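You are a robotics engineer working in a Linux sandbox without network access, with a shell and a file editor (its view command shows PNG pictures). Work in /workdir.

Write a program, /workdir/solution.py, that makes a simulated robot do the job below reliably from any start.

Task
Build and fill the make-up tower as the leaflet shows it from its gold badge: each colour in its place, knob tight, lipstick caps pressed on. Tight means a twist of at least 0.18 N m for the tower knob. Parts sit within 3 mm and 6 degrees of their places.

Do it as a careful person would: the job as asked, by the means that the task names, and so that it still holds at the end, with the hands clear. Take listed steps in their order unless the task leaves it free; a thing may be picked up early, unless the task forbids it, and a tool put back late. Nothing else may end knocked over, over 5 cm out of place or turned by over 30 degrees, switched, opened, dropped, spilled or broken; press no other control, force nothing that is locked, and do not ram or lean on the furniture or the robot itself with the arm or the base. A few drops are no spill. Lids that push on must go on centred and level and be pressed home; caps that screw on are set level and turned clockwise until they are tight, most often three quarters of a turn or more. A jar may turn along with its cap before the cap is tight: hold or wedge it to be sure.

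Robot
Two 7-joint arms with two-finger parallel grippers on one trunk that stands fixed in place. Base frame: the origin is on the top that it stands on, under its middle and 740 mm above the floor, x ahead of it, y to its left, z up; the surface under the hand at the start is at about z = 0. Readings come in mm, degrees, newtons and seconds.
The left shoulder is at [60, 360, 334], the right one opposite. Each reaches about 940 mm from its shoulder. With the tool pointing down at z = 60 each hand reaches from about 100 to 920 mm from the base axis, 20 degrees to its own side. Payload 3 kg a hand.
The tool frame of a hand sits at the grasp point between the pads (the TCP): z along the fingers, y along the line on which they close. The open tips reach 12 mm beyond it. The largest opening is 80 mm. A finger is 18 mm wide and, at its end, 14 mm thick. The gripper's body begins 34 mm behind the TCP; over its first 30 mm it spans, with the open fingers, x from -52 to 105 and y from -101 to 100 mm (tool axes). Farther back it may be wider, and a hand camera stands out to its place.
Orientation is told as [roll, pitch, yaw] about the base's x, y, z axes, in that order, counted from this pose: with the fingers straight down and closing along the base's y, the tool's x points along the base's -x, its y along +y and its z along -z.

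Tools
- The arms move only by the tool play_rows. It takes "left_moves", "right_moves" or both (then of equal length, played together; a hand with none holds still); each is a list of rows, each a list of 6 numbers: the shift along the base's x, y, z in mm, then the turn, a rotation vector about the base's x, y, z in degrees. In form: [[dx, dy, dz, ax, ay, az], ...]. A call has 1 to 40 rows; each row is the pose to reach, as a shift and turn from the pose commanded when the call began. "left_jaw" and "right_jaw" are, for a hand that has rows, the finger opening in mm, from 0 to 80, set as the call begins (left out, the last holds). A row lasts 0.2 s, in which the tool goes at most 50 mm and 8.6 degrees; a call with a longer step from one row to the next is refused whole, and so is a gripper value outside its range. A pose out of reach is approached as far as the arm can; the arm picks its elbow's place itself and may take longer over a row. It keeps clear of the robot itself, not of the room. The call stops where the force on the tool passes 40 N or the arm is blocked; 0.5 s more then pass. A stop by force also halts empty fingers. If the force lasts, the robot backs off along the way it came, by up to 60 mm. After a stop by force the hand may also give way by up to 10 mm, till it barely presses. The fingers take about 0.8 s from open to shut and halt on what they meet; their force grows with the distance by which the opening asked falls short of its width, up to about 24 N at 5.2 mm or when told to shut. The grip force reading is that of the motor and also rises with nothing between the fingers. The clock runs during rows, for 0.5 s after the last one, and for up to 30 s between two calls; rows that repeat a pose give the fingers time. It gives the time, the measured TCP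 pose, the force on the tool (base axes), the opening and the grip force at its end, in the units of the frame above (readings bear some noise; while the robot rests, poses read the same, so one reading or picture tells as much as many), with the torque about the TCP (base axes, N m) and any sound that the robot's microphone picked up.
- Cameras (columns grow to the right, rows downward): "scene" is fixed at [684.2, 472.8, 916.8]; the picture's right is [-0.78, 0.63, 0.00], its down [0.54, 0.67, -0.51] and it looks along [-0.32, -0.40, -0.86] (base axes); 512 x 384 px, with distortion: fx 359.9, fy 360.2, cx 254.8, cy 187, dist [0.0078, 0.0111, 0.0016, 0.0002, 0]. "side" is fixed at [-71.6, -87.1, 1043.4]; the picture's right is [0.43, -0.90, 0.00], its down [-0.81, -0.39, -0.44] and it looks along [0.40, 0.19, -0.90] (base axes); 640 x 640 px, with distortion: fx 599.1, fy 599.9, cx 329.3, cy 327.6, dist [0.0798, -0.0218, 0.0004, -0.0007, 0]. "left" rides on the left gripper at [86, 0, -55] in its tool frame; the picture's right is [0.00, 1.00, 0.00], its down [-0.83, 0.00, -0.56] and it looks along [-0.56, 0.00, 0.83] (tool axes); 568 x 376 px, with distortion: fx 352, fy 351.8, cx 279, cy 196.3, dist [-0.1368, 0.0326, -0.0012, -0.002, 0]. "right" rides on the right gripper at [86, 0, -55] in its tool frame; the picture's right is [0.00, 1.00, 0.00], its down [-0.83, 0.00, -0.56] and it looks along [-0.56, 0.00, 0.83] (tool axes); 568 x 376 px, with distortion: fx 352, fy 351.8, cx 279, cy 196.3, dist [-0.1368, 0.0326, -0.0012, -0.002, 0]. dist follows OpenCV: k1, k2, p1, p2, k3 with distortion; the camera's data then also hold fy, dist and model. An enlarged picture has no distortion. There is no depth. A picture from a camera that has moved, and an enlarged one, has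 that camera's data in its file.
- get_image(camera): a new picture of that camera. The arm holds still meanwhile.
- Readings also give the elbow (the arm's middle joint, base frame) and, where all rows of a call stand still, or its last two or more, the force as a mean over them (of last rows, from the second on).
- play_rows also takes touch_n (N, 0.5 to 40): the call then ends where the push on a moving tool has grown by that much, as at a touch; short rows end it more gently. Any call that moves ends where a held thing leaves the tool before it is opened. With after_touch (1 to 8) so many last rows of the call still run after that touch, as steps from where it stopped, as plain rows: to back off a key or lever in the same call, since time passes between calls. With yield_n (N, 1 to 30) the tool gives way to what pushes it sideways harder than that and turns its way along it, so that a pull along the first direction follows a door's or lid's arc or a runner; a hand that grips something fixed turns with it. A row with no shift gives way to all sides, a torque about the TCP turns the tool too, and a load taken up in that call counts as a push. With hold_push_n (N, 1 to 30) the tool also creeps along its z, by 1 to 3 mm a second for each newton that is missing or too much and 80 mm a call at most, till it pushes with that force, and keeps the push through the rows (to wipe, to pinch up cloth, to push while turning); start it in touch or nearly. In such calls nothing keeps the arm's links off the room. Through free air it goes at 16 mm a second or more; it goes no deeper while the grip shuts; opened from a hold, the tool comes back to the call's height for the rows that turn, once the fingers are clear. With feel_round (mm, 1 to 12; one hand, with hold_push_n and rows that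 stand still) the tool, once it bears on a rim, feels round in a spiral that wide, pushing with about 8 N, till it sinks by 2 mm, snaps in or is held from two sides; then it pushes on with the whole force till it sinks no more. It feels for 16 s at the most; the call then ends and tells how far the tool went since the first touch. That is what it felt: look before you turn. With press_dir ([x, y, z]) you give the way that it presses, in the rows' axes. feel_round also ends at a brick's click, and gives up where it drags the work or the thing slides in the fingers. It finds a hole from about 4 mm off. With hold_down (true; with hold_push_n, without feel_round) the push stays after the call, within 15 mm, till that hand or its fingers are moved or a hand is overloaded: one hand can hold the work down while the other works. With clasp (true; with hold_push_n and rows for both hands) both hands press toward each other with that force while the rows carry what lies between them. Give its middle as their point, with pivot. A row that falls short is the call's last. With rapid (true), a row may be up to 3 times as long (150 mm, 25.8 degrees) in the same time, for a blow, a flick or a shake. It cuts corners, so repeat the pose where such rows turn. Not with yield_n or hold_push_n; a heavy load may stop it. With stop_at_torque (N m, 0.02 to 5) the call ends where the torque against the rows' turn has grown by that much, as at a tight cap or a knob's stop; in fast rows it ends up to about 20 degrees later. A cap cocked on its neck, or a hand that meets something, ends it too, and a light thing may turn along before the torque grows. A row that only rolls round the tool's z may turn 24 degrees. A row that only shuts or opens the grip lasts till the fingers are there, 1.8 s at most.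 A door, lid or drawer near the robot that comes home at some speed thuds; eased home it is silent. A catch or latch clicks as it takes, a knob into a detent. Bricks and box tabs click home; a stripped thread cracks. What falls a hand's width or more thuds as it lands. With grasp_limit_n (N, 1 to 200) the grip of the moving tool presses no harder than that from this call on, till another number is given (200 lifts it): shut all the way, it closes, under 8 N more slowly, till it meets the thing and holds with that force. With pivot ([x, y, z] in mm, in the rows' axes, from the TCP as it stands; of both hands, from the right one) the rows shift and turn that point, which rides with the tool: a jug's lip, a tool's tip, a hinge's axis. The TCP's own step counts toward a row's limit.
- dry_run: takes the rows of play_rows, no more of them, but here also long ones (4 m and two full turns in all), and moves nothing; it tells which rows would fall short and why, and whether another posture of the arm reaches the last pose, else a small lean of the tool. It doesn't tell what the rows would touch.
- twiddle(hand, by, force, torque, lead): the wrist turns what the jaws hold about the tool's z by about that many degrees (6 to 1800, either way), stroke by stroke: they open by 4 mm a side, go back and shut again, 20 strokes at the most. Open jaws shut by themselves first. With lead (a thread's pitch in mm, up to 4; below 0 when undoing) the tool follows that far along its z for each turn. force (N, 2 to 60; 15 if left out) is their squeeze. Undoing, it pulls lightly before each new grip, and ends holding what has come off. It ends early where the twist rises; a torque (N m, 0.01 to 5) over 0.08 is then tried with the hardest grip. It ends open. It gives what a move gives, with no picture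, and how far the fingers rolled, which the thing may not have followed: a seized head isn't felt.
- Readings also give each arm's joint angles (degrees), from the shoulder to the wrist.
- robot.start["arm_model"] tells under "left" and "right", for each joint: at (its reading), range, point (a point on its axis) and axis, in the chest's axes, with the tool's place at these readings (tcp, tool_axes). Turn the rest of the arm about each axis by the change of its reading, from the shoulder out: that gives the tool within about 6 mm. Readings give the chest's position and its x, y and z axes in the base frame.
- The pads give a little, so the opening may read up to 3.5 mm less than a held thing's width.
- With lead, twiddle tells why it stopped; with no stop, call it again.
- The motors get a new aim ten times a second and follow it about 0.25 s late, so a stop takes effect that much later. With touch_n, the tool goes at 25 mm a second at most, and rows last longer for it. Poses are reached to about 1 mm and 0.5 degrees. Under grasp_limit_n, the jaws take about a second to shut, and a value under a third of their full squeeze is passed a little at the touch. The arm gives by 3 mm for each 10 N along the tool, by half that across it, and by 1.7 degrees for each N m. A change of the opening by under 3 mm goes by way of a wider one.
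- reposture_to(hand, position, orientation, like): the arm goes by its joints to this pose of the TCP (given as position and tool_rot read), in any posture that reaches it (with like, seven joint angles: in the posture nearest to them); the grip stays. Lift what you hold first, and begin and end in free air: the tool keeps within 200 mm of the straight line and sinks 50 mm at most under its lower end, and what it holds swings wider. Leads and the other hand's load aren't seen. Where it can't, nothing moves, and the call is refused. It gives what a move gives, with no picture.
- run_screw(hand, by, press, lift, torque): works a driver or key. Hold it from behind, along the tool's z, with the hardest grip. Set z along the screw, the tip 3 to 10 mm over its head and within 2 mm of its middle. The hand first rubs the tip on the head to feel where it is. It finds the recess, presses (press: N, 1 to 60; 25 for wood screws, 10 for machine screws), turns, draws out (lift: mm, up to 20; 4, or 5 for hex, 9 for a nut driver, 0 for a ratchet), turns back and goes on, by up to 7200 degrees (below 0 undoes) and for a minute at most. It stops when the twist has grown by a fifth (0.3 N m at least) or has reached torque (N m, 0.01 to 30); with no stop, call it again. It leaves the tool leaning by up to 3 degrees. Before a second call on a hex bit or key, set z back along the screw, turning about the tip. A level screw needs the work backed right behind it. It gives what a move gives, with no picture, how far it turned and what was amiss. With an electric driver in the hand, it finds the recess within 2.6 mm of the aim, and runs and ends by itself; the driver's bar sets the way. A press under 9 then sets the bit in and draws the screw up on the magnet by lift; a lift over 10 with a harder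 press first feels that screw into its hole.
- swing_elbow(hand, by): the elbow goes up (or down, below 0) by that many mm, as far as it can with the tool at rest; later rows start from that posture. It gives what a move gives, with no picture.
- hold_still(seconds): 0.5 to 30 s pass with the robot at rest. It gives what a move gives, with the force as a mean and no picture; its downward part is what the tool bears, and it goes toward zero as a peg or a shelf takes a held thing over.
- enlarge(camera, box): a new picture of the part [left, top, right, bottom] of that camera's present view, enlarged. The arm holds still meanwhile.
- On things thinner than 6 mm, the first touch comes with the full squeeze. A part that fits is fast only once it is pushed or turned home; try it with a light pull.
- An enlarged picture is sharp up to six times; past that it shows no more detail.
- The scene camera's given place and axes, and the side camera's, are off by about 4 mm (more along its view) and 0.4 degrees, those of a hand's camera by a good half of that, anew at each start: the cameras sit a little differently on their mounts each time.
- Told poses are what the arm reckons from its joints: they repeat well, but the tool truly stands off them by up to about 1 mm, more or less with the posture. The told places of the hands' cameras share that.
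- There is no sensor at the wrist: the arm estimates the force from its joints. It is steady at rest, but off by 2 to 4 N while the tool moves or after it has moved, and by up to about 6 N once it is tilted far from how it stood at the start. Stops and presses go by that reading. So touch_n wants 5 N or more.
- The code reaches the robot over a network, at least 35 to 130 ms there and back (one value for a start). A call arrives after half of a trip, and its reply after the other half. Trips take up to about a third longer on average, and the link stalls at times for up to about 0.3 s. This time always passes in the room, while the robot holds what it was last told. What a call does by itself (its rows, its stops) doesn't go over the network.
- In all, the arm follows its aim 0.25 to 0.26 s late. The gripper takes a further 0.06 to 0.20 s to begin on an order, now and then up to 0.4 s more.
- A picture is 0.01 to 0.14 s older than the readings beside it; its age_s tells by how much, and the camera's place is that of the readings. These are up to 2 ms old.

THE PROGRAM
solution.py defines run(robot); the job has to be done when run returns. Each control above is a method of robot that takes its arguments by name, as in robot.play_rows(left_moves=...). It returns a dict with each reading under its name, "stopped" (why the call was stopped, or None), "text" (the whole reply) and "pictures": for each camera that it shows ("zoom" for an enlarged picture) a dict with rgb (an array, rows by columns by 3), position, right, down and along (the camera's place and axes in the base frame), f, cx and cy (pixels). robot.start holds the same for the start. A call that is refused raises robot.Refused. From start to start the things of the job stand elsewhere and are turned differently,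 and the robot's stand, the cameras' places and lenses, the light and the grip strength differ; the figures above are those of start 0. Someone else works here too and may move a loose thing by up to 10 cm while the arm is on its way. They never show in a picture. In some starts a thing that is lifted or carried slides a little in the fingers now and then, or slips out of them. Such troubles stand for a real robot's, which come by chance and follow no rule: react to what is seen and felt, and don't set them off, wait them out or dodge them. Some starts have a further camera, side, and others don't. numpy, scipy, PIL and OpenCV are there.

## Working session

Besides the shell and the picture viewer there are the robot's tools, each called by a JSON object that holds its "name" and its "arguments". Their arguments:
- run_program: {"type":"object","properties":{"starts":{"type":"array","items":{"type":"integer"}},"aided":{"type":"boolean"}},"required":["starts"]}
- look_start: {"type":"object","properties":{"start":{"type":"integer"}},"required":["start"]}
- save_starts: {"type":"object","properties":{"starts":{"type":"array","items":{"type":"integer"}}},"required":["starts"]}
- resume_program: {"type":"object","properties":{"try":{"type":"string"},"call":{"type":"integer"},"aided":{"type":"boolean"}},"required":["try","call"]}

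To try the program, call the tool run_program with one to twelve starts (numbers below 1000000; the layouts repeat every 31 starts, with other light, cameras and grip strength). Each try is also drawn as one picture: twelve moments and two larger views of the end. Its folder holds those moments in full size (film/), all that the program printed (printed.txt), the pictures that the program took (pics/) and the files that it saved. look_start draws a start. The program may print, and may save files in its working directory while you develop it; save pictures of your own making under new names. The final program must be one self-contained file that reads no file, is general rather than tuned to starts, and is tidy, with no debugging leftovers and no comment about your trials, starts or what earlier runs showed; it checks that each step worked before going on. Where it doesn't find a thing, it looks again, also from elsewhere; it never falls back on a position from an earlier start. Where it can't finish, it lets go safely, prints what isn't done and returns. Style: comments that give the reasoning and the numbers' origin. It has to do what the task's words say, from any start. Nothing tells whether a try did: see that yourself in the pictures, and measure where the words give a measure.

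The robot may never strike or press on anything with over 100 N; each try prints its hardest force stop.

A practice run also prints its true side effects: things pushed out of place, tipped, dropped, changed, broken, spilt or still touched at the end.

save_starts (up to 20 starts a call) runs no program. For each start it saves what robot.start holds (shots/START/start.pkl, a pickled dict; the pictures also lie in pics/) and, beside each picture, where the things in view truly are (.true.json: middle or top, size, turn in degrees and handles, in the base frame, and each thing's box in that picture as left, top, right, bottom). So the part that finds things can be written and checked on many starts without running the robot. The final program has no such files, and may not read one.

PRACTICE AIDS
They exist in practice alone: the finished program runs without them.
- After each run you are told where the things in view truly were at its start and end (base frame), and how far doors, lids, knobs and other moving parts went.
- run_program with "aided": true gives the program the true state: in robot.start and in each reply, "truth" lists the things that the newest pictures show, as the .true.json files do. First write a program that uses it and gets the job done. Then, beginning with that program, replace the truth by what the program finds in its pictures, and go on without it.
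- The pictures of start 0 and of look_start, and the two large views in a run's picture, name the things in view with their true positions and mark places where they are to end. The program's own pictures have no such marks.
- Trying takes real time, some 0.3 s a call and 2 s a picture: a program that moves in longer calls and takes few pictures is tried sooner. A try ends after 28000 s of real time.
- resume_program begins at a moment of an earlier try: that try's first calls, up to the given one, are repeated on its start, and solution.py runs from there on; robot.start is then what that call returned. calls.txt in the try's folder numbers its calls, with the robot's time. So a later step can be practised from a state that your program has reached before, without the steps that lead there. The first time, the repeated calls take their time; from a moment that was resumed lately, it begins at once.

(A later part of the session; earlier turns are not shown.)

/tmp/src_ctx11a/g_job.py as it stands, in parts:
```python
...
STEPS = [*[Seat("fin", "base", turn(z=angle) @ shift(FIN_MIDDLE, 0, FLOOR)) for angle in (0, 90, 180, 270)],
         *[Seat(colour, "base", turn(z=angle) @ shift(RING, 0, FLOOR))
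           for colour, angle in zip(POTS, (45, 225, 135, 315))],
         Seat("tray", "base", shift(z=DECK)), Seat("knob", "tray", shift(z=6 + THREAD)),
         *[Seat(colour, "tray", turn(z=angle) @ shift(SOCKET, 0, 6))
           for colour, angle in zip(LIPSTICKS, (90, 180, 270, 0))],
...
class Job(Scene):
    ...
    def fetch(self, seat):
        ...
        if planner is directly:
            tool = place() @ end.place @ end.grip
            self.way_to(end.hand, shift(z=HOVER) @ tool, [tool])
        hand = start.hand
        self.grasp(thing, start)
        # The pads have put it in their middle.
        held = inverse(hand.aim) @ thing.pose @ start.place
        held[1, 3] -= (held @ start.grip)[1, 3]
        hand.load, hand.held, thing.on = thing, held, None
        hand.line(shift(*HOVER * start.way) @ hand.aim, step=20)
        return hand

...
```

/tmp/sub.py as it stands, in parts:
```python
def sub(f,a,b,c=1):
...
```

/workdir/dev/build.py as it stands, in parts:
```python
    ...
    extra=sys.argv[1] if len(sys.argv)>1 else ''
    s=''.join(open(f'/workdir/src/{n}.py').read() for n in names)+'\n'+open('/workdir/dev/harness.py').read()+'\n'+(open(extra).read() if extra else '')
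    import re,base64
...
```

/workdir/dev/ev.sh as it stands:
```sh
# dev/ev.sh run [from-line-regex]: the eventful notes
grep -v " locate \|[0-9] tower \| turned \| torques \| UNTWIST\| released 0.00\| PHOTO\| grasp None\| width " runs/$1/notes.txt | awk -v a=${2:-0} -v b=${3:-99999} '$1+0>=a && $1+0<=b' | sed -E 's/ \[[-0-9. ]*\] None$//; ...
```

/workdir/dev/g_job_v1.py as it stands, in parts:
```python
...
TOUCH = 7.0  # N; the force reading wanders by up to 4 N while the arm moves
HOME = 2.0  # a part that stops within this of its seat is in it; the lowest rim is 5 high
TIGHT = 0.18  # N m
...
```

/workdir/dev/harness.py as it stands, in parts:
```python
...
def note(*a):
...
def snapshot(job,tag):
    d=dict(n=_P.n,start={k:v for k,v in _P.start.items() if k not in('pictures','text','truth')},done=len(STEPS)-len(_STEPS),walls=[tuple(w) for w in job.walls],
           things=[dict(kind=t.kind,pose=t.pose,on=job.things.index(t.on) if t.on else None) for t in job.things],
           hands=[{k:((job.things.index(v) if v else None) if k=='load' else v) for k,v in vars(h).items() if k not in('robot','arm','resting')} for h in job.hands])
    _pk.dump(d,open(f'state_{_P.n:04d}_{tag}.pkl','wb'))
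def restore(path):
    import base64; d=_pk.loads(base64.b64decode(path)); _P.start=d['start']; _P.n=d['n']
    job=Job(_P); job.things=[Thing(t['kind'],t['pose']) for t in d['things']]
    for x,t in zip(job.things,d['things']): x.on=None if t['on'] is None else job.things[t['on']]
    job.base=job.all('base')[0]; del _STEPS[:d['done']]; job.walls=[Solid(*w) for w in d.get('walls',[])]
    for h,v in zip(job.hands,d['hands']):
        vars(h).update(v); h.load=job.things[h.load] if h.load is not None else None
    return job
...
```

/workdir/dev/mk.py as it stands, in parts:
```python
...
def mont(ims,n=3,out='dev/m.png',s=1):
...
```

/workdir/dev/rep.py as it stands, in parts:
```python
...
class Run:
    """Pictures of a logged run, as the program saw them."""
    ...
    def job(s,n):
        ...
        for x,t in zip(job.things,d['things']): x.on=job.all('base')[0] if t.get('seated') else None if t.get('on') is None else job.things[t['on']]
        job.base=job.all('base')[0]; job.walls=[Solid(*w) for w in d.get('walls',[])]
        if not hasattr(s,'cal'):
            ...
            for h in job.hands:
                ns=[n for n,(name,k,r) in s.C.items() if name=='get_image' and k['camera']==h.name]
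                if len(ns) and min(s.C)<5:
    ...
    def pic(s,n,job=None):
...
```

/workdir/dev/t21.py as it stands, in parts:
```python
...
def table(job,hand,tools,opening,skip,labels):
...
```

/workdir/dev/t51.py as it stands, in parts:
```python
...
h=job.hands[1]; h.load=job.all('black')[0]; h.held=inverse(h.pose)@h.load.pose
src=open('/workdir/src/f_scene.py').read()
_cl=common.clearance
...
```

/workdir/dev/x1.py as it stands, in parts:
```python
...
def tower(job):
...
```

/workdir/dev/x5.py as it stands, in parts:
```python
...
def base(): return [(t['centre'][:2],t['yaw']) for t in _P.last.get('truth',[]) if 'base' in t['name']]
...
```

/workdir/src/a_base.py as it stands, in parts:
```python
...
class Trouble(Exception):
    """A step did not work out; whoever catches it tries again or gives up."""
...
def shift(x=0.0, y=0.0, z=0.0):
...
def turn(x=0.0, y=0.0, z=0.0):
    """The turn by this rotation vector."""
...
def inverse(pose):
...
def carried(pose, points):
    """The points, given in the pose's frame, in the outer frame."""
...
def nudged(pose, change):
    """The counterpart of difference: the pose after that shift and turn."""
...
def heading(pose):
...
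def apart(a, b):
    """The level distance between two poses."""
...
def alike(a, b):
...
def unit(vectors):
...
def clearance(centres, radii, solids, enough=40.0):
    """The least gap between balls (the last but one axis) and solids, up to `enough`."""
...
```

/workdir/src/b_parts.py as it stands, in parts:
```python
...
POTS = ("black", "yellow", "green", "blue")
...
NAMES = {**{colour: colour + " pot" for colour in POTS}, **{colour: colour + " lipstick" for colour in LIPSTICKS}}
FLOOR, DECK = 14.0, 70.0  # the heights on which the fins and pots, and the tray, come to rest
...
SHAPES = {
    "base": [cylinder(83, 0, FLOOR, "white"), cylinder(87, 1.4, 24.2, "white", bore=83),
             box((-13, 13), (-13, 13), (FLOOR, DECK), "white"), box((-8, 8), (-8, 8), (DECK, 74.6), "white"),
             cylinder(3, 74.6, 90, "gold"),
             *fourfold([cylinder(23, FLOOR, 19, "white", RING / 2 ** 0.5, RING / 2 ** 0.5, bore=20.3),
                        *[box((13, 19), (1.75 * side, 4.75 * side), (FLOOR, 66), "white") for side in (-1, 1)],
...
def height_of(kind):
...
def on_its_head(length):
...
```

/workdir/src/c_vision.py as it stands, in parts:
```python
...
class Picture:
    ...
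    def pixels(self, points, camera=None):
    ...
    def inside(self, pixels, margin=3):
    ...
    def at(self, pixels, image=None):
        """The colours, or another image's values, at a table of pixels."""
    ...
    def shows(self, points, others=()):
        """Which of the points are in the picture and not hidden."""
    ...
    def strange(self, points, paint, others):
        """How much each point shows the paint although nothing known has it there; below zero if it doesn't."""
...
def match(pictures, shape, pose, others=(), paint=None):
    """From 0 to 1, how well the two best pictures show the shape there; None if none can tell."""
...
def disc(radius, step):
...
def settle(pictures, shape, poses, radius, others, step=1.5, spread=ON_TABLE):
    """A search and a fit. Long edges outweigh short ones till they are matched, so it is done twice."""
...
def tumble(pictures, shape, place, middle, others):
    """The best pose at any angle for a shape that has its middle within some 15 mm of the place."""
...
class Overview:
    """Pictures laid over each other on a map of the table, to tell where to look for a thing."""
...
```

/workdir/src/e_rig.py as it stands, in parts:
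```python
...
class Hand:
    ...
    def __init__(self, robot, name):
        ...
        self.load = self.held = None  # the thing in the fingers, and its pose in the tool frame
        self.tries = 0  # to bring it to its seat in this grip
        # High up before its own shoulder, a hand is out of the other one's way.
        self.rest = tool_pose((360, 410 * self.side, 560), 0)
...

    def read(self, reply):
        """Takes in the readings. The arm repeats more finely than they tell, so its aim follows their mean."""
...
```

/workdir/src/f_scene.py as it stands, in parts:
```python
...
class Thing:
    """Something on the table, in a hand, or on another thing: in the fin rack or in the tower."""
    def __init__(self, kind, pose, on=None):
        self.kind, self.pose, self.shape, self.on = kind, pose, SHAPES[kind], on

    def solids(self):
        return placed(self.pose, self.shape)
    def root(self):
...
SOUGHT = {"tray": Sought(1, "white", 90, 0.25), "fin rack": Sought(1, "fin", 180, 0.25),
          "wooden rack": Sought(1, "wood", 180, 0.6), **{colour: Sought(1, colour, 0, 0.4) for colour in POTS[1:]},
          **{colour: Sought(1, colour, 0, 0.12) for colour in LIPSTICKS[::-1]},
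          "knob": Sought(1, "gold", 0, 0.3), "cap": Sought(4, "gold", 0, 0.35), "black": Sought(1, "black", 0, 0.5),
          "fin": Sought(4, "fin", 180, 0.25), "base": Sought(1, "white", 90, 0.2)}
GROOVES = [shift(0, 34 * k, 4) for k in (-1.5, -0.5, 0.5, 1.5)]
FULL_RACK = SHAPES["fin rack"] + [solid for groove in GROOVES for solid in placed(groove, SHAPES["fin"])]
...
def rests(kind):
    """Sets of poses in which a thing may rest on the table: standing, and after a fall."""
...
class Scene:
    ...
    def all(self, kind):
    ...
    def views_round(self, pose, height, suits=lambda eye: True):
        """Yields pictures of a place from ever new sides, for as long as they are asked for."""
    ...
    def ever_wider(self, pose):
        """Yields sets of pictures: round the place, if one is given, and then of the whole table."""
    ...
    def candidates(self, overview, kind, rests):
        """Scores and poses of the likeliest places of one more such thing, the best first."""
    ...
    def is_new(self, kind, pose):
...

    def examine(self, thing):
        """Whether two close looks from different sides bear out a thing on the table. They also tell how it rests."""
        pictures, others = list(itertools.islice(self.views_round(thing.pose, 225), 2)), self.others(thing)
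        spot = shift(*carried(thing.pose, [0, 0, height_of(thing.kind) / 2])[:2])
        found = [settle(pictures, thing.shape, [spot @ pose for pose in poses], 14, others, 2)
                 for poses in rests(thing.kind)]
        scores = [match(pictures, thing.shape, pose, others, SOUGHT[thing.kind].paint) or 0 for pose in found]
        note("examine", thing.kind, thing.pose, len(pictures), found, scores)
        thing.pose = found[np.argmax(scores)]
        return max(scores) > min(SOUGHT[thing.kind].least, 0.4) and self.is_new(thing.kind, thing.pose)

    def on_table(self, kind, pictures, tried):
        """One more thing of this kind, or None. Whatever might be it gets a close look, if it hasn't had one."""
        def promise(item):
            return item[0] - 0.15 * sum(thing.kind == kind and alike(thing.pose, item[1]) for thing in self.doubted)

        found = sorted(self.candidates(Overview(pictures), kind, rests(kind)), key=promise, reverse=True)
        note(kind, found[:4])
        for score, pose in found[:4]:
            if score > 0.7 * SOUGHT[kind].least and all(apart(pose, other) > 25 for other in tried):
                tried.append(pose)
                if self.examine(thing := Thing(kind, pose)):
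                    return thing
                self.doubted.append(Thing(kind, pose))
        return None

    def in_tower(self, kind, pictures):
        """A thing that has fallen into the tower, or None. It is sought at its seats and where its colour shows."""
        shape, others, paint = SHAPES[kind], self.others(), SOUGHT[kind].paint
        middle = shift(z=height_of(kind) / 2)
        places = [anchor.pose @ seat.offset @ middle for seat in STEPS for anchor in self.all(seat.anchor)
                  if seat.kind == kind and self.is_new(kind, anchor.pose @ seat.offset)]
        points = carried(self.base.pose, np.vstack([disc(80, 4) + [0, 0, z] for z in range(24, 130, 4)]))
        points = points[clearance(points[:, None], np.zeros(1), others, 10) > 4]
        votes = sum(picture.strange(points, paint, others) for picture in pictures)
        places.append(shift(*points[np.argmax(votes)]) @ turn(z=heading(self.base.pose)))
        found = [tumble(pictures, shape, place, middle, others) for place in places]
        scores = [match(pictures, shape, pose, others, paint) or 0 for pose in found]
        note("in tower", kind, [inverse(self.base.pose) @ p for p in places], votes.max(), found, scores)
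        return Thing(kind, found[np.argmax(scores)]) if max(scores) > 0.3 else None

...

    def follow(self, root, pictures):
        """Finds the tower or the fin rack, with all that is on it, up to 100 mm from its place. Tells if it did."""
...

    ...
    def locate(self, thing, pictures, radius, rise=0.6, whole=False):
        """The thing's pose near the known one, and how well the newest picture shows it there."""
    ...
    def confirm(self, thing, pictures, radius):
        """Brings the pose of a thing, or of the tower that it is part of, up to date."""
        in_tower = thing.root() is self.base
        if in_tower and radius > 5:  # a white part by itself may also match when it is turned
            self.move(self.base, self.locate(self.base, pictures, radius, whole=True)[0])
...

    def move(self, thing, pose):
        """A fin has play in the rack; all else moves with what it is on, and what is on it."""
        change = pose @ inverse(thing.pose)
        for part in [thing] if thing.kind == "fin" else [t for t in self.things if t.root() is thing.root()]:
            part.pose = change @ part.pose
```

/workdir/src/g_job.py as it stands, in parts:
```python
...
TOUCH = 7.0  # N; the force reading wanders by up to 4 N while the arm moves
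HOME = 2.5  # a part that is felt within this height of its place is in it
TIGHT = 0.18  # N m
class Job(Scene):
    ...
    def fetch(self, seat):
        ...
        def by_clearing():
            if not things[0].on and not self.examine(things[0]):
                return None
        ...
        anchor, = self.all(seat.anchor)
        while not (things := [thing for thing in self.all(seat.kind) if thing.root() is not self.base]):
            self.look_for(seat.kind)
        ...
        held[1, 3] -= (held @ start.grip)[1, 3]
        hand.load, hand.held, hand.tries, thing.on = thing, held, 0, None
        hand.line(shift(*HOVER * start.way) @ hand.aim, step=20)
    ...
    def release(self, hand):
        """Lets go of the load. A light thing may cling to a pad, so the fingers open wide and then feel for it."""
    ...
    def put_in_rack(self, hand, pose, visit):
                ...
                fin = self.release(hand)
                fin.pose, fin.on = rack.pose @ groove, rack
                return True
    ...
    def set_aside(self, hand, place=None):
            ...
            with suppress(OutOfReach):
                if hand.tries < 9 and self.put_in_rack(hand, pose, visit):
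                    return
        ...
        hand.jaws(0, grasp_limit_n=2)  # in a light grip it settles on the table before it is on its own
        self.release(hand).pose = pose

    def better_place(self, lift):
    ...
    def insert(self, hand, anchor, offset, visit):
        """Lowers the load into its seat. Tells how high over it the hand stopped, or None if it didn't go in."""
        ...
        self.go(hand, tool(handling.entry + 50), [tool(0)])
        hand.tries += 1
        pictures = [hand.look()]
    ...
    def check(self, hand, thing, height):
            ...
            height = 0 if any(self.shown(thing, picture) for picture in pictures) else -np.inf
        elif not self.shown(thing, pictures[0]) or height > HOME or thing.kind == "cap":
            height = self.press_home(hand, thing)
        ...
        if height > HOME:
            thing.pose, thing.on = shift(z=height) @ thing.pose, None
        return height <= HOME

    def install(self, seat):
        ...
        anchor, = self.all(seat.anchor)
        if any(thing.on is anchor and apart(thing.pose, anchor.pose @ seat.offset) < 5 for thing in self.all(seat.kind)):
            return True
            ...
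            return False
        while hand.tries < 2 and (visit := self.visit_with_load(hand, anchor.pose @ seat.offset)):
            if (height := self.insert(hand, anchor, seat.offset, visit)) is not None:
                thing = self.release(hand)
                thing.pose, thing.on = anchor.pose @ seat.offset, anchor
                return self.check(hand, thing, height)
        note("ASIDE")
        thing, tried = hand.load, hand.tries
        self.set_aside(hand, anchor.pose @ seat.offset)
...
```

```bash
cd /workdir; cat dev/common.py dev/mont.py | head -50; ls -lt /tmp/*.png dev/*.png | head -3
```

```text
import pickle, glob, sys, re, time
sys.path.insert(0,'/workdir/dev')
from mk import mont
import os
for f in ('a_base','b_parts','d_arm','c_vision','e_rig','f_scene','g_job'):
    if os.path.exists(f'/workdir/src/{f}.py'): exec(compile(open(f'/workdir/src/{f}.py').read(),f'/workdir/src/{f}.py','exec'))
def kind_of(name):
    for k in ('base','fin','tray','cap','knob'):
        if name.endswith(k): return k
    return name.split()[0]
def truth_things(T):
    out=[]
    for t in T:
        k=kind_of(t['name']); c=t['centre']
        out.append((k,shift(c[0],c[1],t['foot_top_z'][0])@turn(z=t['yaw']-(90 if k=='base' else 0))))
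    return out
def read_pose(r,h):
    T=shift(*r[h+'_position']); T[:3,:3]=Rotation.from_euler('xyz',r[h+'_tool_rot'],degrees=True).as_matrix(); return T@DOWN
SURV={int(re.search(r'start(\d+)',f).group(1)):f for f in glob.glob('/workdir/runs/01[01]_start*/log.pkl')}
def note(*a): pass
import pickle, numpy as np, cv2,sys
ims=[]
for s in list(range(12,31))+[0]:
    d=pickle.load(open(f'shots/{s}/start.pkl','rb'))
    im=d['pictures']['right']['rgb'][::-1,::-1].copy()
    cv2.putText(im,str(s),(5,25),0,1,(255,255,0),2)
    ims.append(im[:300,:480])
m=np.vstack([np.hstack(ims[i*4:i*4+4]) for i in range(5)])
cv2.imwrite('dev/m.png',m[...,::-1])
-rw-r--r-- 1 agent agent  328503 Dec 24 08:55 dev/m.png
-rw-r--r-- 1 agent agent  960158 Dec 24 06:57 /tmp/m1.png
-rw-r--r-- 1 agent agent 2364974 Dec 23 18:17 dev/m2.png
```

View /workdir/dev/m.png

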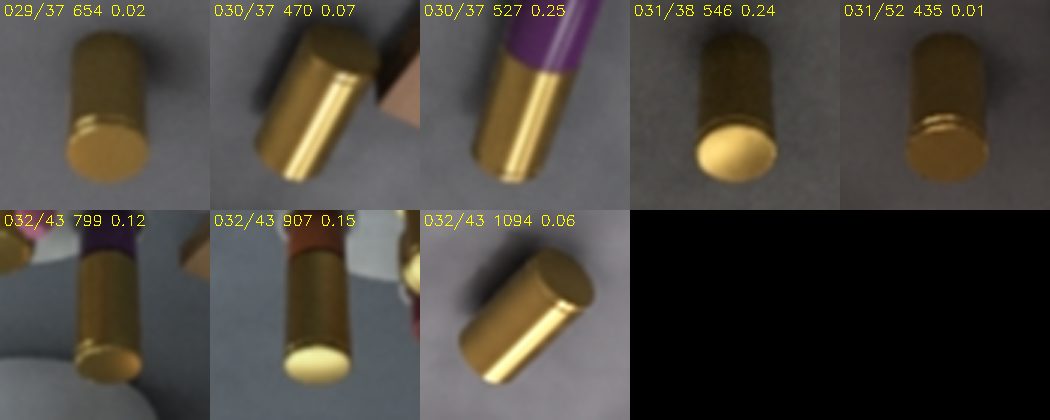

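```bash
cd /workdir; export OMP_NUM_THREADS=1; cat > dev/t61.py <<'E'
import sys; sys.path.insert(0,'/workdir/dev')
from rep import *
ims=[]
for name,lo,hi,pose in (('030_start37',440,476,shift(292.3,-118.3,10.3)@turn(z=8.6)@turn(x=90)),('032_start43',1066,1098,shift(463.5,112.6,10.3)@turn(z=-7)@turn(x=90)),('032_start43',920,1034,shift(460,78.5,10.3)@turn(z=-135)@turn(x=90))):
    R=Run(name)
    for n,(nm,k,r) in R.C.items():
        if nm=='get_image' and lo<=n<=hi:
            p=R.pic(n); m=carried(pose,[0,0,18]); c=p.pixels(m)
            if not p.inside(c,20) or np.linalg.norm(p.camera[:3,3]-m)>480: continue
            d=np.linalg.norm(p.camera[:3,3]-m); s=int(70*300/d)
            im=cv2.getRectSubPix(p.rgb,(s,s),(float(c[0]),float(c[1])))
            im=cv2.resize(im,(210,210),interpolation=cv2.INTER_CUBIC); cv2.putText(im,f'{name[:3]} {n} {unit(p.camera[:3,3]-m)@pose[:3,2]:.2f}',(3,15),0,.5,(255,255,0),1); ims.append(im)
mont(ims,6)
E
timeout 500 python3 dev/t61.py; grep -l "s90.0" runs/0[12]*/notes.txt | xargs grep -H "plan .* cap .*s90" | cut -c1-120 | head
```

```text
(no output)
```

View /workdir/dev/m.png

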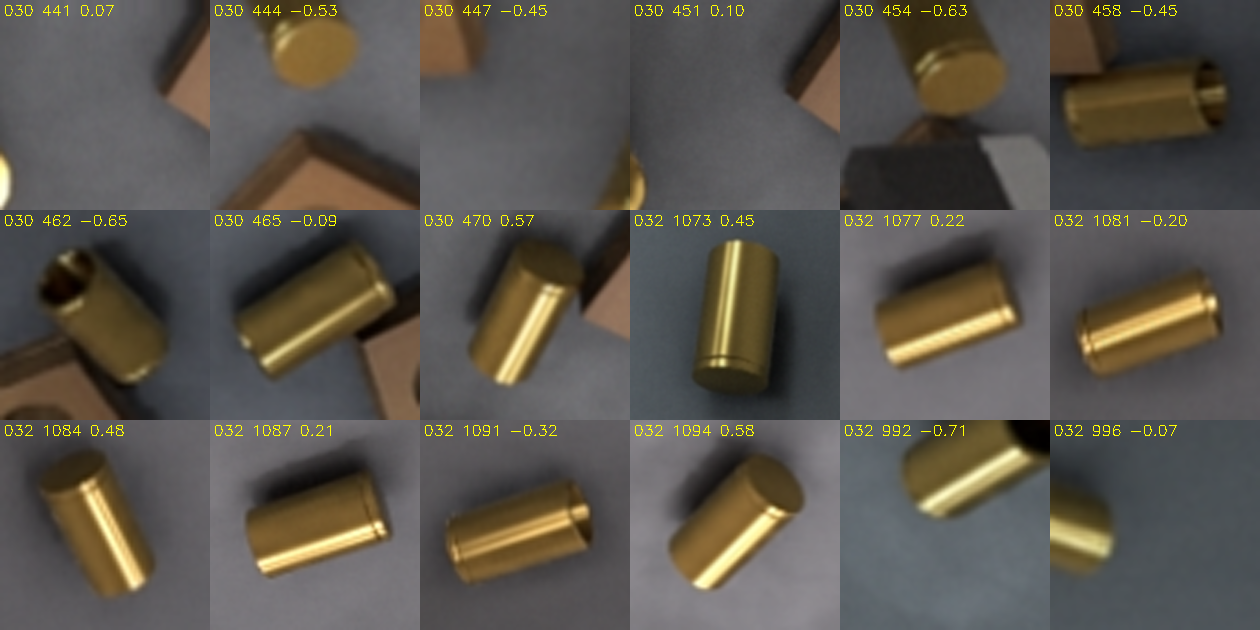

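```bash
cd /workdir; export OMP_NUM_THREADS=1; cat > dev/t62.py <<'E'
import sys; sys.path.insert(0,'/workdir/dev')
from rep import *
A=shift(292.3,-118.3,10.3)@turn(z=8.6)@turn(x=90); B=shift(463.5,112.6,10.3)@turn(z=-7)@turn(x=90)
S=[('030_start37',n,A) for n in (458,462,470)]+[('032_start43',n,B) for n in (1073,1084,1091,1094)]+[('029_start37',654,shift(404.7,-247.5)),('031_start38',546,shift(269.6,-598)),('031_start52',435,shift(263.5,-169.4)),('032_start43',799,shift(324.8,-252.8,111.6)),('032_start43',907,shift(315.5,-173.5,111.6)),('032_start43',992,shift(460,78.5,10.3)@turn(z=-135)@turn(x=90))]
RR={}
for name,n,pose in S:
    R=RR.get(name) or RR.setdefault(name,Run(name)); p=R.pic(n)
    pose=settle([p],SHAPES['cap'],[nudged(pose,np.r_[0,0,0,0,0,y]) for y in (0,-10,10)],25,[],1.5)
    f=unit(p.camera[:3,3]-carried(pose,[0,0,18.5]))@pose[:3,2]; out=[]
    for r in (6.5,7.5,8.5):
        d=disc(r,1); sh=p.at(p.pixels(carried(pose,d+[0,0,37*(f>0)]))[None]).mean(-1)[0]; sh=np.log(sh+.03)
        x,y=d[:,0],d[:,1]; T=np.c_[x*0+1,x,y,x*x,x*y,y*y]; res=sh-T@np.linalg.lstsq(T,sh,rcond=None)[0]
        out+=['%.3f'%res.std(),'%.2f'%np.exp(np.percentile(sh,20))]
    print(name,n,'%.2f'%f,'%.2f'%match([p],SHAPES['cap'],pose,[],'gold'),out)
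E
timeout 500 python3 dev/t62.py
```

```text
030_start37 458 -0.45 0.81 ['0.216', '0.37', '0.215', '0.34', '0.232', '0.32']
030_start37 462 -0.66 0.87 ['0.240', '0.15', '0.307', '0.16', '0.366', '0.17']
030_start37 470 0.57 0.77 ['0.014', '0.43', '0.015', '0.43', '0.023', '0.42']
032_start43 1073 0.44 0.85 ['0.013', '0.45', '0.013', '0.45', '0.020', '0.45']
032_start43 1084 0.48 0.89 ['0.011', '0.39', '0.019', '0.39', '0.035', '0.39']
032_start43 1091 -0.33 0.88 ['0.276', '0.45', '0.300', '0.42', '0.325', '0.43']
032_start43 1094 0.58 0.84 ['0.008', '0.46', '0.011', '0.45', '0.021', '0.45']
029_start37 654 0.74 0.90 ['0.005', '1.05', '0.007', '1.05', '0.011', '1.05']
031_start38 546 0.74 0.93 ['0.027', '1.43', '0.038', '1.41', '0.052', '1.36']
031_start52 435 0.74 0.90 ['0.008', '0.83', '0.010', '0.82', '0.016', '0.82']
032_start43 799 0.59 0.90 ['0.017', '0.72', '0.030', '0.72', '0.054', '0.72']
032_start43 907 0.59 0.84 ['0.013', '1.81', '0.018', '1.74', '0.028', '1.67']
032_start43 992 -0.73 0.22 ['0.103', '0.40', '0.114', '0.42', '0.125', '0.44']
```

```bash
cd /workdir; grep -n "^[0-9]* cap \[" runs/032_start39/notes.txt | head -2 | cut -c1-300; W=230 bash dev/ev.sh 032_start39 0 9999 | grep -A14 "FORCED knob" | head -40; grep -h " examine " runs/032*/notes.txt | awk '{print $3, $(NF-2), $(NF-1), $NF}' | tr -d '[]' | awk '{m=$NF; if ($(NF-1)+0>m && $(NF-1)!~/>/) m=$(NF-1); if ($(NF-2)!~/[>|]/ && $(NF-2)+0>m) m=$(NF-2); print $1, m}' | sort | awk '$2>0.2{a[$1]=a[$1]" "$2} END{for(k in a) print k, a[k]}'
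```

```text
15:26 cap [[0.86 <384.6 -317.3 0.0|0.8>] [0.82 <506.8 71.2 0.0|0.6>] [0.82 <323.4 -161.8 0.0|1.0>] [0.53 <134.5 -69.9 0.0|-0.0>] [0.07 <272.7 659.0 0.0|-0.0>] [0.06 <382.6 659.5 0.0|-0.0>]]
1038 FORCED knob [5 3 22]
1040 DROPPED knob <431.7 -39.2 112.7|6.9 s0.2> None None
1040 TROUBLE Lost("the knob isn't where it was")
1051 knob [[0.32 <478.5 13.0 36.0|0.0 s180.0>] [0.29 <292.5 -168.0 0.0|0.3>] [0.20 <293.7 -167.6 36.0|0.2 s180.0>] [0.00 <524.3 -46.7 12.8|160.4 s90.0>]]
1057 examine knob <478.5 13.0 36.0|0.0 s180.0> 2 [<476.8 10.3 0.0|-0.0> <472.8 -13.9 12.8|149.7 s90.0> <485.9 5.1 36.0|-0.0 s180.0>] [0.00 0 0.00]
1065 examine knob <292.5 -168.0 0.0|0.3> 2 [<288.9 -164.7 0.0|0.1> <289.0 -157.0 12.8|2.7 s90.0> <289.0 -165.0 36.0|0.1 s180.0>] [0.42 0.20 0.29]
1065 plan directly knob left <288.9 -164.7 0.0|0.1> 0.00 2.76 1.00 40
1076 TROUBLE Lost("the knob isn't where it was")
1086 knob [[0.55 <517.8 -54.7 36.0|-0.1 s180.0>] [0.46 <530.0 -49.8 12.8|166.7 s90.0>] [0.52 <290.2 -166.3 0.0|0.3>] [0.36 <290.2 -166.2 36.0|0.3 s180.0>]]
1094 examine knob <517.8 -54.7 36.0|-0.1 s180.0> 2 [<504.2 -59.9 0.0|0.0> <505.7 -43.9 12.8|-0.7 s90.0> <518.7 -62.2 36.0|-0.0 s180.0>] [0.00 0.00 0.28]
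1101 examine knob <290.2 -166.3 0.0|0.3> 2 [<289.7 -165.6 0.0|0.1> <289.3 -153.9 12.8|2.5 s90.0> <289.5 -164.8 36.0|0.2 s180.0>] [0.34 0.27 0.31]
1101 plan directly knob left <289.7 -165.6 0.0|0.1> 0.00 2.86 1.00 40
1112 TROUBLE Lost("the knob isn't where it was")
1122 knob [[0.59 <518.4 -55.1 0.0|-0.1>] [0.56 <517.6 -54.6 36.0|-0.0 s180.0>] [0.34 <290.3 -169.3 36.0|0.2 s180.0>] [0.24 <-71.9 -71.2 12.8|-176.8 s90.0>]]
1130 examine knob <518.4 -55.1 0.0|-0.1> 2 [<517.2 -61.3 0.0|0.0> <539.6 -75.1 12.8|-125.4 s90.0> <515.5 -60.5 36.0|-0.0 s180.0>] [0.23 0.13 0.24]
orange  0.61 0.78
cap  0.26 0.75
purple  0.59
knob  0.23 0.24 0.24 0.28 0.34 0.34 0.35 0.36 0.36 0.37 0.38 0.39 0.42 0.42 0.42
fin  0.50 0.76 0.76 0.80 0.98
black  0.22 0.24 0.24 0.26 0.26 0.27 0.28 0.30 0.31 0.35 0.40 0.41 0.42 0.43 0.44 0.45 0.45 0.49 0.49 0.51 0.51 0.52
green  0.80 0.89
blue  0.27 0.28 0.29 0.47
```

```bash
cd /workdir; cp -r src /tmp/src_ctx12a; cat > /tmp/e1.py <<'E'
import sys; sys.path.insert(0,'/tmp')
from sub import sub
F='src/f_scene.py'; G='src/g_job.py'; R='src/e_rig.py'
sub(F,'''        self.kind, self.pose, self.shape, self.on = kind, pose, SHAPES[kind], on
''','''        self.kind, self.pose, self.shape, self.on = kind, pose, SHAPES[kind], on
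        self.seated, self.tries = False, 0  # the tries to seat it count from when it last stood on the table
''')
sub(R,'''        self.tries = 0  # to bring it to its seat in this grip
''','')
s=open('/workdir/'+F).read()
a=s.index('    def examine(self'); b=s.index('    def follow(self')
s=s[:a]+'''    def examine(self, thing):
        """How well two close looks from different sides bear out a thing on the table. They also tell how it rests."""
        pictures, others = list(itertools.islice(self.views_round(thing.pose, 225), 2)), self.others(thing)
        spot = shift(*carried(thing.pose, [0, 0, height_of(thing.kind) / 2])[:2])
        found = [settle(pictures, thing.shape, [spot @ pose for pose in poses], 14, others, 2)
                 for poses in rests(thing.kind)]
        scores = [match(pictures, thing.shape, pose, others, SOUGHT[thing.kind].paint) or 0 for pose in found]
        note("examine", thing.kind, thing.pose, len(pictures), found, scores)
        thing.pose = found[np.argmax(scores)]
        return max(scores)

    def doubt(self, kind, pose):
        """What is taken off the score of a find at a place where the same has been a mistake before."""
        return 0.15 * sum(thing.kind == kind and alike(thing.pose, pose) for thing in self.doubted)

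    def on_table(self, kind, pictures, tried):
        """Yields scores and things: whatever might be one more of this kind gets a close look, if it hasn't had one."""
        found = sorted(self.candidates(Overview(pictures), kind, rests(kind)),
                       key=lambda item: self.doubt(kind, item[1]) - item[0])
        note(kind, found[:4])
        for score, pose in found[:4]:
            if score > 0.7 * SOUGHT[kind].least and all(apart(pose, other) > 25 for other in tried):
                tried.append(pose)
                if (score := self.examine(thing := Thing(kind, pose))) > LIKELY and self.is_new(kind, thing.pose):
                    yield score, thing
                else:
                    self.doubted.append(Thing(kind, pose))

    def in_tower(self, kind):
        """Yields score and thing if one has fallen into the tower. It is sought at its seats and by its colour."""
        shape, others, paint = SHAPES[kind], self.others(), SOUGHT[kind].paint
        pictures = list(itertools.islice(self.views_round(self.base.pose, 260), 3))
        middle = shift(z=height_of(kind) / 2)
        places = [anchor.pose @ seat.offset @ middle for seat in STEPS for anchor in self.all(seat.anchor)
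                  if seat.kind == kind and self.is_new(kind, anchor.pose @ seat.offset)]
        points = carried(self.base.pose, np.vstack([disc(80, 4) + [0, 0, z] for z in range(24, 130, 4)]))
        points = points[clearance(points[:, None], np.zeros(1), others, 10) > 4]
        votes = sum(picture.strange(points, paint, others) for picture in pictures)
        places.append(shift(*points[np.argmax(votes)]) @ turn(z=heading(self.base.pose)))
        found = [tumble(pictures, shape, place, middle, others) for place in places]
        scores = [(match(pictures, shape, pose, others, paint) or 0)
                  * (min(pose[2, 3], (pose @ middle @ middle)[2, 3]) > FLOOR - 3) for pose in found]
        note("in tower", kind, [inverse(self.base.pose) @ p for p in places], votes.max(), found, scores)
        if max(scores) > LIKELY:
            yield max(scores), Thing(kind, found[np.argmax(scores)], self.base)

    def look_for(self, kind, near=None):
        """Looks till one more thing of this kind is known: near a place, in the tower, and all over the table."""
        tried, best, found = [], -np.inf, None
        for number, pictures in enumerate(self.ever_wider(near)):
            for score, thing in itertools.chain(self.on_table(kind, pictures, tried),
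                                                self.in_tower(kind) if number == 0 else ()):
                if (score := score - self.doubt(kind, thing.pose)) > best:
                    best, found = score, thing
                if best > SURE:
                    break
            if best > (LIKELY + SURE) / 2:
                break
        if not found:
            raise Trouble(f"the {NAMES.get(kind, kind)} wasn't found")
        self.things.append(found)
        if kind == "cap":
            self.find_mouth(found)

    def find_mouth(self, cap):
        """Turns a cap's pose end for end, if need be. Its closed end shades smoothly, its mouth is streaked."""
        def facing(eye):
            return unit(eye - carried(cap.pose, [0, 0, 18.5])) @ cap.pose[:3, 2]

        patch = disc(7, 1)
        smooth = np.array([patch[:, 0] ** a * patch[:, 1] ** b for a in range(3) for b in range(3 - a)]).T
        for picture in self.views_round(cap.pose, 225, lambda eye: abs(facing(eye)) > 0.5):
            cap.pose, score = self.locate(cap, [picture], 6)
            closed = facing(picture.camera[:3, 3]) > 0
            points = carried(cap.pose, patch + [0, 0, 37 * closed])
            if score > SOUGHT["cap"].least and picture.shows(points, self.others(cap)).all():
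                shades = np.log(picture.at(picture.pixels(points)[None])[0].mean(-1) + 0.03)
                streaks = np.std(shades - smooth @ np.linalg.lstsq(smooth, shades, rcond=None)[0])
                note("mouth", cap.pose, closed, streaks)
                if closed == (streaks > 0.08):  # the closed end gives up to 0.04, the mouth 0.2 and more
                    cap.pose = cap.pose @ on_its_head(37)[0]
                return

'''+s[b:]
open('/workdir/'+F,'w').write(s)
sub(F,'''GROOVES = [''','''LIKELY, SURE = 0.3, 0.55  # in close pictures a fallen thing matches by 0.45 or more, a look-alike by up to 0.45
GROOVES = [''')
sub(F,'''        in_tower = thing.root() is self.base
''','''        in_tower = thing is self.base or thing.seated
''')
sub(F,'''        """A fin has play in the rack; all else moves with what it is on, and what is on it."""
        change = pose @ inverse(thing.pose)
        for part in [thing] if thing.kind == "fin" else [t for t in self.things if t.root() is thing.root()]:''','''        """What is loose on another thing moves by itself; all else with what it is on, and what is on it."""
        change, loose = pose @ inverse(thing.pose), thing.on and not thing.seated
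        for part in [thing] if loose else [part for part in self.things if part.root() is thing.root()]:''')
sub(G,'''if not things[0].on and not self.examine(things[0]):''','''if not things[0].on and self.examine(things[0]) < SURE - 0.1:''')
sub(G,'''if thing.root() is not self.base]):''','''if not thing.seated]):''')
sub(G,'''hand.load, hand.held, hand.tries, thing.on = thing, held, 0, None''','''hand.load, hand.held, thing.on = thing, held, None''')
sub(G,'''                fin.pose, fin.on = rack.pose @ groove, rack''','''                fin.pose, fin.on, fin.tries = rack.pose @ groove, rack, 0''')
sub(G,'''if hand.tries < 9 and''','''if hand.load.tries < 9 and''')
sub(G,'''        self.release(hand).pose = pose
''','''        thing = self.release(hand)
        thing.pose, thing.tries = pose, 0
''')
sub(G,'''        hand.tries += 1''','''        hand.load.tries += 1''')
sub(G,'''height > HOME or thing.kind == "cap":''','''height > HOME or thing.kind in ("cap", *POTS):''')
sub(G,'''            thing.pose, thing.on = shift(z=height) @ thing.pose, None
        return height <= HOME''','''            thing.pose, thing.seated = shift(z=height) @ thing.pose, False
        return thing.seated''')
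sub(G,'''any(thing.on is anchor and apart(''','''any(thing.seated and apart(''')
sub(G,'''while hand.tries < 2 and''','''while hand.load.tries < 2 and''')
sub(G,'''                thing.pose, thing.on = anchor.pose @ seat.offset, anchor''','''                thing.pose, thing.on, thing.seated = anchor.pose @ seat.offset, anchor, True''')
sub(G,'''hand.load, hand.tries''','''hand.load, hand.load.tries''')
sub(G,'''HOME = 2.5 ''','''HOME = 2.0 ''')
sub('dev/harness.py',"on=job.things.index(t.on) if t.on else None)","on=job.things.index(t.on) if t.on else None,fixed=t.seated,tries=t.tries)")
sub('dev/harness.py',"    job.base=job.all('base')[0]; del","    for x,t in zip(job.things,d['things']): x.seated=t.get('fixed',x.root().kind=='base' and x.on is not None); x.tries=t.get('tries',0)\n    job.base=job.all('base')[0]; del")
sub('dev/rep.py',"        job.base=job.all('base')[0]; job.walls","        for x,t in zip(job.things,d['things']): x.seated=t.get('fixed',x.root().kind=='base' and x.on is not None)\n        job.base=job.all('base')[0]; job.walls")
E
python3 /tmp/e1.py; grep -n "tries" src/*.py; cat dev/mock.py | head -120
```

```text
src/a_base.py:15:    """A step did not work out; whoever catches it tries again or gives up."""
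src/c_vision.py:410:    def find(self, shape, paint, poses, others, tries=4):
src/c_vision.py:419:        for spot in self.spots(clue, 10 * round(middle[2] / 10), radius, tries, others):
src/f_scene.py:10:        self.seated, self.tries = False, 0  # the tries to seat it count from when it last stood on the table
src/f_scene.py:275:        tries = 10 if paint in ("gold", "black") else 4  # these have many look-alikes
src/f_scene.py:276:        found = [item for poses in rests for item in overview.find(shape, paint, poses, self.others(), tries)]
src/g_job.py:246:                fin.pose, fin.on, fin.tries = rack.pose @ groove, rack, 0
src/g_job.py:258:                if hand.load.tries < 9 and self.put_in_rack(hand, pose, visit):
src/g_job.py:269:        thing.pose, thing.tries = pose, 0
src/g_job.py:349:        hand.load.tries += 1
src/g_job.py:405:        while hand.load.tries < 2 and (visit := self.visit_with_load(hand, anchor.pose @ seat.offset)):
src/g_job.py:411:        thing, tried = hand.load, hand.load.tries
"""Kinematic stand-in for the robot: python3 dev/mock.py '[0,1]' [blind] [events]"""
import sys,os,json,glob,pickle,time
sys.path.insert(0,'/workdir/dev')
from common import *
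PAINTS['paper']=(2,2,2)
class Mock:
    Refused=RuntimeError
    def __init__(s,n,events=None):
        s.start=pickle.load(open(f'/workdir/shots/{n}/start.pkl','rb')); st=s.start; s.rng=rng=np.random.default_rng(n)
        T=[]
        for f in sorted(glob.glob(f'/workdir/shots/{n}/pics/*.true.json')):
            T+=[(k,p) for k,p in truth_things(json.load(open(f))['things']) if k in SHAPES and all(apart(p,q)>5 for _,q in T)]
        s.things=[Thing(k,p) for k,p in T]; fins=[p for k,p in T if k=='fin']
        r=fins[0].copy(); r[:3,3]=np.mean([p[:3,3] for p in fins],0)*[1,1,0]; s.things.append(Thing('fin rack',r))
        s.things.append(Thing('leaflet',shift(640,0,0)))
        L=pickle.load(open('/workdir/dev/layouts.pkl','rb'))
        if n in L: s.things=[Thing(k,p) for k,p in L[n]]
        s.arm={h:Arm(st['arm_model'][h],shift(*st['chest position'])) for h in HANDS}
        s.fixed=POST+[x for h in HANDS for x in s.arm[h].foot]
        for k in [k for k,v in SOUGHT.items() for _ in range(v.count-sum(t.kind==k for t in s.things))]:
            while True:
                p=shift(rng.uniform(120,520),rng.uniform(-450,100) if k not in POTS else rng.uniform(100,450),0)@turn(z=rng.uniform(0,180)*(k=='wooden rack'))
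                pts=carried(p,[[x,0,10] for x in ((-90,-45,0,45,90) if k=='wooden rack' else (0,))])
                if clearance(pts,np.zeros(len(pts)),s.solids(),90)>50: s.things.append(Thing(k,p)); break
        s.pose={h:read_pose(st,h) for h in HANDS}; s.q={h:np.array(st[h+'_joint angles']) for h in HANDS}
        s.w={h:80. for h in HANDS}; s.load={h:None for h in HANDS}; s.n=0; s.t=0; s.rays=None; s.events=events or {}; s.lifts=0; s.screwed=0; s.sunk=0; s.warn=[]
        s.base=next(t for t in s.things if t.kind=='base')
    def solids(s,*skip): return s.fixed+[x for t in s.things if t not in skip for x in t.solids()]
    def reply(s,stopped=None):
        r=dict(stopped=stopped,text='',time=s.t,heard=None)
        for h in HANDS:
            r[h+'_position']=s.pose[h][:3,3].tolist(); r[h+'_tool_rot']=Rotation.from_matrix((s.pose[h]@DOWN)[:3,:3]).as_euler('xyz',degrees=True).tolist()
            r[h+'_joint angles']=s.q[h].tolist(); r[h+'_width']=s.w[h]; r[h+'_force']=[0,0,0]; r[h+'_ft_torque']=[0,0,.35*bool(s.load[h] and s.load[h][0].kind=='knob' and s.screwed>2200)]; r[h+'_finger_force']=20
        return r
    def follow(s,h,rows):
        q=s.q[h]; out=[]
        for row in rows:
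            P=nudged(s.pose[h],np.array(row)); qq,ok=s.arm[h].solve(P[None],q[None],14,False); q=qq[0]
            e=difference(s.arm[h].tool(qq)[0],P); out.append((P,q,np.abs(e).max()<2 and s.arm[h].slack(q)>-1))
        return out
    def dry_run(s,**k):
        s.n+=1; h=next(iter(k))[:-6]; F=s.follow(h,k[h+'_moves']); bad=[o for o in F if not o[2]]
        if bad: s.warn.append(f'{s.n} dry {h} {np.round(bad[0][0][:3,3])} {np.round(bad[0][1])}')
        return dict(text='would fall short' if bad else 'ok',stopped=None)
    def support(s,t):
        if t.kind=='base': return 0
        if apart(t.pose,s.base.pose)>80 or slant(t.pose)>20: return 4*(t.kind=='fin' and any(apart(t.pose,r.pose)<60 for r in s.things if r.kind=='fin rack'))
        return dict(fin=14,tray=70,knob=80,cap=110).get(t.kind,14 if t.kind in POTS else 76)
    def lowest(s,t): return min(edges(x,np.array([0,0,1e3]),4)[:,0,2].min() for x in t.solids())
    def play_rows(s,**k):
        s.n+=1; stopped=None
        for h in HANDS:
            if h+'_moves' not in k: continue
            rows=np.array(k[h+'_moves']); assert len(rows)<=40
            P=[s.pose[h]]+[nudged(s.pose[h],r) for r in rows]; d=np.array([difference(a,b) for a,b in zip(P,P[1:])])
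            assert np.linalg.norm(d[:,:3],axis=1).max()<=50,d
            assert all(np.linalg.norm(x[3:])<=8.6 or (np.linalg.norm(x[3:])<=24 and np.linalg.norm(np.cross(x[3:],p[:3,2]))<.5) for x,p in zip(d,P)),d
            if h+'_jaw' in k: s.jaw(h,k[h+'_jaw'])
            for P,q,ok in s.follow(h,rows):
                if not ok: s.warn.append(f'{s.n} {h} short {np.round(P[:3,3])} {np.round(q)}'); break
                up=P[2,3]-s.pose[h][2,3]; roll=difference(s.pose[h],P)[5]; s.pose[h],s.q[h]=P,q; s.t+=.2
                t=s.load[h] and s.load[h][0]
                if t and t.kind=='knob' and apart(t.pose,s.base.pose)<3 and t.pose[2,3]<82 and s.load[h][2] and P[2,3]<112:
                    s.screwed-=roll
                    if s.screwed>2200 and 'stop_at_torque' in k: stopped='torque'
                    if stopped: break
                    continue
                if not t and s.w[h]<1 and up<0 and 'touch_n' in k:
                    tips=carried(P,[(x,y,12) for x in(-9,0,9) for y in (-10,0,10)]); tips[:,2]+=30
                    gap=min(cast(p,np.array([[0,0,-1.]]),s.solids())[2][0]-30 for p in tips)
                    if gap<0: s.pose[h]=shift(z=-gap)@P; stopped='touch'; break
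                    continue
                if t:
                    if t.kind=='base':
                        for x in s.things:
                            if x is not t and apart(x.pose,t.pose)<80 and x.pose[2,3]>t.pose[2,3]+8: x.pose=P@s.load[h][1]@inverse(t.pose)@x.pose
                    t.pose=P@s.load[h][1]; low=s.lowest(t)-s.support(t)
                    if low<0 and up<0 and ('touch_n' in k or 'hold_push_n' in k):
                        s.pose[h]=shift(z=-low)@P; t.pose=s.pose[h]@s.load[h][1]; stopped='touch' if 'touch_n' in k else None
                    if t.pose[2,3]>60 and s.lifts in s.events and up>0: stopped=s.event(h,s.events.pop(s.lifts))
                b=hand_balls(s.w[h]); near=[x for x in s.things if x is t or distance(P[:3,3],x.solids()[0]._replace(bore=0))<8 or x.kind=='tray' and apart(x.pose,P)<50 and P[2,3]-x.pose[2,3]<45]
                g=clearance(carried(P,b[:,:3]),b[:,3],[TABLE]+s.solids(*near))
                if g<-.3: s.warn.append(f'{s.n} {h} hit {g:.1f} {np.round(P[:3,3])}')
                if stopped: break
            if s.screwed>2200 and s.load[h] and s.load[h][0].kind=='knob' and abs(rows[-1][5])>3:
                s.sunk+=.3; r=s.reply(stopped); r[h+'_position'][2]-=s.sunk; return r
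        s.t+=.5; return s.reply(stopped)
    def event(s,h,e):
        t=s.load[h][0]
        if e=='slide': s.load[h]=(t,shift(z=-8)@t.pose if 0 else inverse(s.pose[h])@shift(z=-8)@t.pose,0); return None
        s.load[h]=None; s.w[h]=0
        while True:
            p=shift(*(t.pose[:2,3]+s.rng.normal(0,50,2)))@turn(z=s.rng.uniform(0,360))
            if clearance(carried(p,[[0,0,10]]),np.zeros(1),s.solids(t),90)>(60 if t.kind in('tray','fin') else 45): break
        t.pose=p@([[np.eye(4)]]+FALLEN.get(t.kind,[]))[e][0]; return 'the held thing left the tool'
    def jaw(s,h,w):
        P=s.pose[h]
        if s.load[h] and w>s.w[h]:
            t=s.load[h][0]; t.pose=shift(z=s.support(t)-s.lowest(t))@t.pose; s.load[h]=None
        if s.load[h]: return
        if w<s.w[h]:
            ys=np.arange(-s.w[h]/2,s.w[h]/2,.1); pts=carried(P,np.c_[0*ys,ys,0*ys+PAD])
            for t in s.things:
                inside=ys[np.min([distance(pts,x) for x in t.solids()],0)<0]
                if len(inside) and (t.kind in HANDLING or t.kind=='base') and np.ptp(inside)>w:
                    t.pose=P@shift(y=-(inside[0]+inside[-1])/2)@inverse(P)@t.pose; s.load[h]=(t,inverse(P)@t.pose,t.pose[2,3]>60); s.sunk=0; s.w[h]=np.ptp(inside)-.6; s.lifts+=1; return
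        s.w[h]=w
    def reposture_to(s,hand,position,orientation,like):
        s.n+=1; s.t+=3; s.pose[hand]=tool_pose(position,0); s.q[hand]=np.array(like); s.warn.append(f'{s.n} repost'); return s.reply()
    def hold_still(s,**k):
        s.n+=1; s.t+=.5; return s.reply()
    def get_image(s,camera):
        s.n+=1; d=dict(s.start['pictures'][camera]); M=shift(86,0,-55); M[:3,:3]=np.column_stack([[0,1,0],[-.8273,0,-.5618],[-.5618,0,.8273]]); P=s.pose[camera]; C=P@M
        d.update(position=C[:3,3],right=C[:3,0],down=C[:3,1],along=C[:3,2])
        if BLIND: d['rgb']=np.full((8,8,3),100,np.uint8); return dict(pictures={camera:d})
        if s.rays is None:
            g=np.stack(np.meshgrid(np.arange(568.),np.arange(376.)),-1).reshape(-1,1,2)
            u=cv2.undistortPoints(g,np.array([[d['f'],0,d['cx']],[0,d['fy'],d['cy']],[0,0,1]]),d['dist'])[:,0]; s.rays=unit(np.c_[u,np.ones(len(u))])
        w=s.w[camera]/2; S=s.solids()+placed(P,[box((-9,9),(k*w,k*(w+14)),(-34,12)) for k in(-1,1)])
        S+=placed(s.base.pose,[b for a in range(-9,10,3) for b in placed(turn(z=a),[box((86,87.4),(-2.5,2.5),(3,22),'gold')])])
```

```bash
cd /workdir; export OMP_NUM_THREADS=1; cat > /tmp/e2.py <<'E'
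import sys; sys.path.insert(0,'/tmp')
from sub import sub
F='src/f_scene.py'; G='src/g_job.py'
sub(F,'''LIKELY, SURE = 0.3, 0.55  # in close pictures a fallen thing matches by 0.45 or more, a look-alike by up to 0.45
''','''LIKELY, GOOD, SURE = 0.3, 0.44, 0.55  # in close pictures a fallen thing matches by 0.47 or more, a look-alike by less
''')
sub(F,'(LIKELY + SURE) / 2','GOOD')
sub(G,'< SURE - 0.1:','< GOOD:')
E
python3 /tmp/e2.py; sed -n 120,200p dev/mock.py; cat dev/mockall.sh
```

```text
        S+=placed(s.base.pose,[b for a in range(-9,10,3) for b in placed(turn(z=a),[box((86,87.4),(-2.5,2.5),(3,22),'gold')])])
        S=[x._replace(paint='paper') if x.half.max()==215 else x for x in S if np.linalg.norm(x.pose[:3,3]-C[:3,3])<900]
        which,nor,_=cast(C[:3,3],s.rays@C[:3,:3].T,S)
        col=np.nan_to_num(np.array([PAINTS[x.paint] for x in S]+[(1,1,1)]),nan=.3); col[[x.paint=='black' for x in S]+[False]]=.25
        im=col[which]*(.55+.45*nor[:,2:].clip(0)+.08*nor[:,:1])*110
        d['rgb']=np.clip(cv2.GaussianBlur(im.reshape(376,568,3),(0,0),.6)+s.rng.normal(0,1.5,(376,568,3)),0,255).astype(np.uint8)
        return dict(pictures={camera:d})
def _fmt(v):
    if isinstance(v,np.ndarray) and v.shape==(4,4): return '<%.1f %.1f %.1f|%.1f%s>'%(*v[:3,3],heading(v),' s%.1f'%slant(v) if slant(v)>.05 else '')
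    if isinstance(v,(np.ndarray,list,tuple)): return '['+' '.join(_fmt(x) for x in v)+']'
    if isinstance(v,(float,np.floating)): return ('%.2f' if abs(v)<3 else '%.1f')%v
    return str(v)
if __name__=='__main__':
    BLIND='blind' in sys.argv; events=eval(sys.argv[-1]) if '{' in sys.argv[-1] else {}
    import common
    for n in eval(sys.argv[1]):
        R=Mock(n,dict(events)); t0=time.time(); log=open(f'/tmp/mock{n}.txt','w',buffering=1)
        common.note=lambda *a: log.write('%d '%R.n+' '.join(_fmt(x) for x in a)+'\n')
        job=Job(R); Hand.calibrate=lambda s,p:None
        if BLIND:
            exec(open('/workdir/dev/blind.py').read())
        try: job.build(list(STEPS)); job.withdraw(); res='ok'
        except Exception:
            import traceback; res=' '.join(traceback.format_exc().splitlines()[-4::3])[-170:]
        print(n,res,'calls',R.n,'sim',round(R.t),'cpu',round(time.time()-t0),R.warn[:3],flush=True)
cd /workdir; export OMP_NUM_THREADS=1
python3 dev/mock.py '[0,1,2,3,4,5,6,7,8,9,10,11,12,13,14]' blind > /tmp/m_a.txt 2>&1 &
python3 dev/mock.py '[15,16,17,18,19,20,21,22,23,24,25,26,27,28,29,30]' blind > /tmp/m_b.txt 2>&1; wait
cat /tmp/m_a.txt /tmp/m_b.txt | sed 's/ calls [0-9]* sim/ sim/' | cut -c1-230
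```

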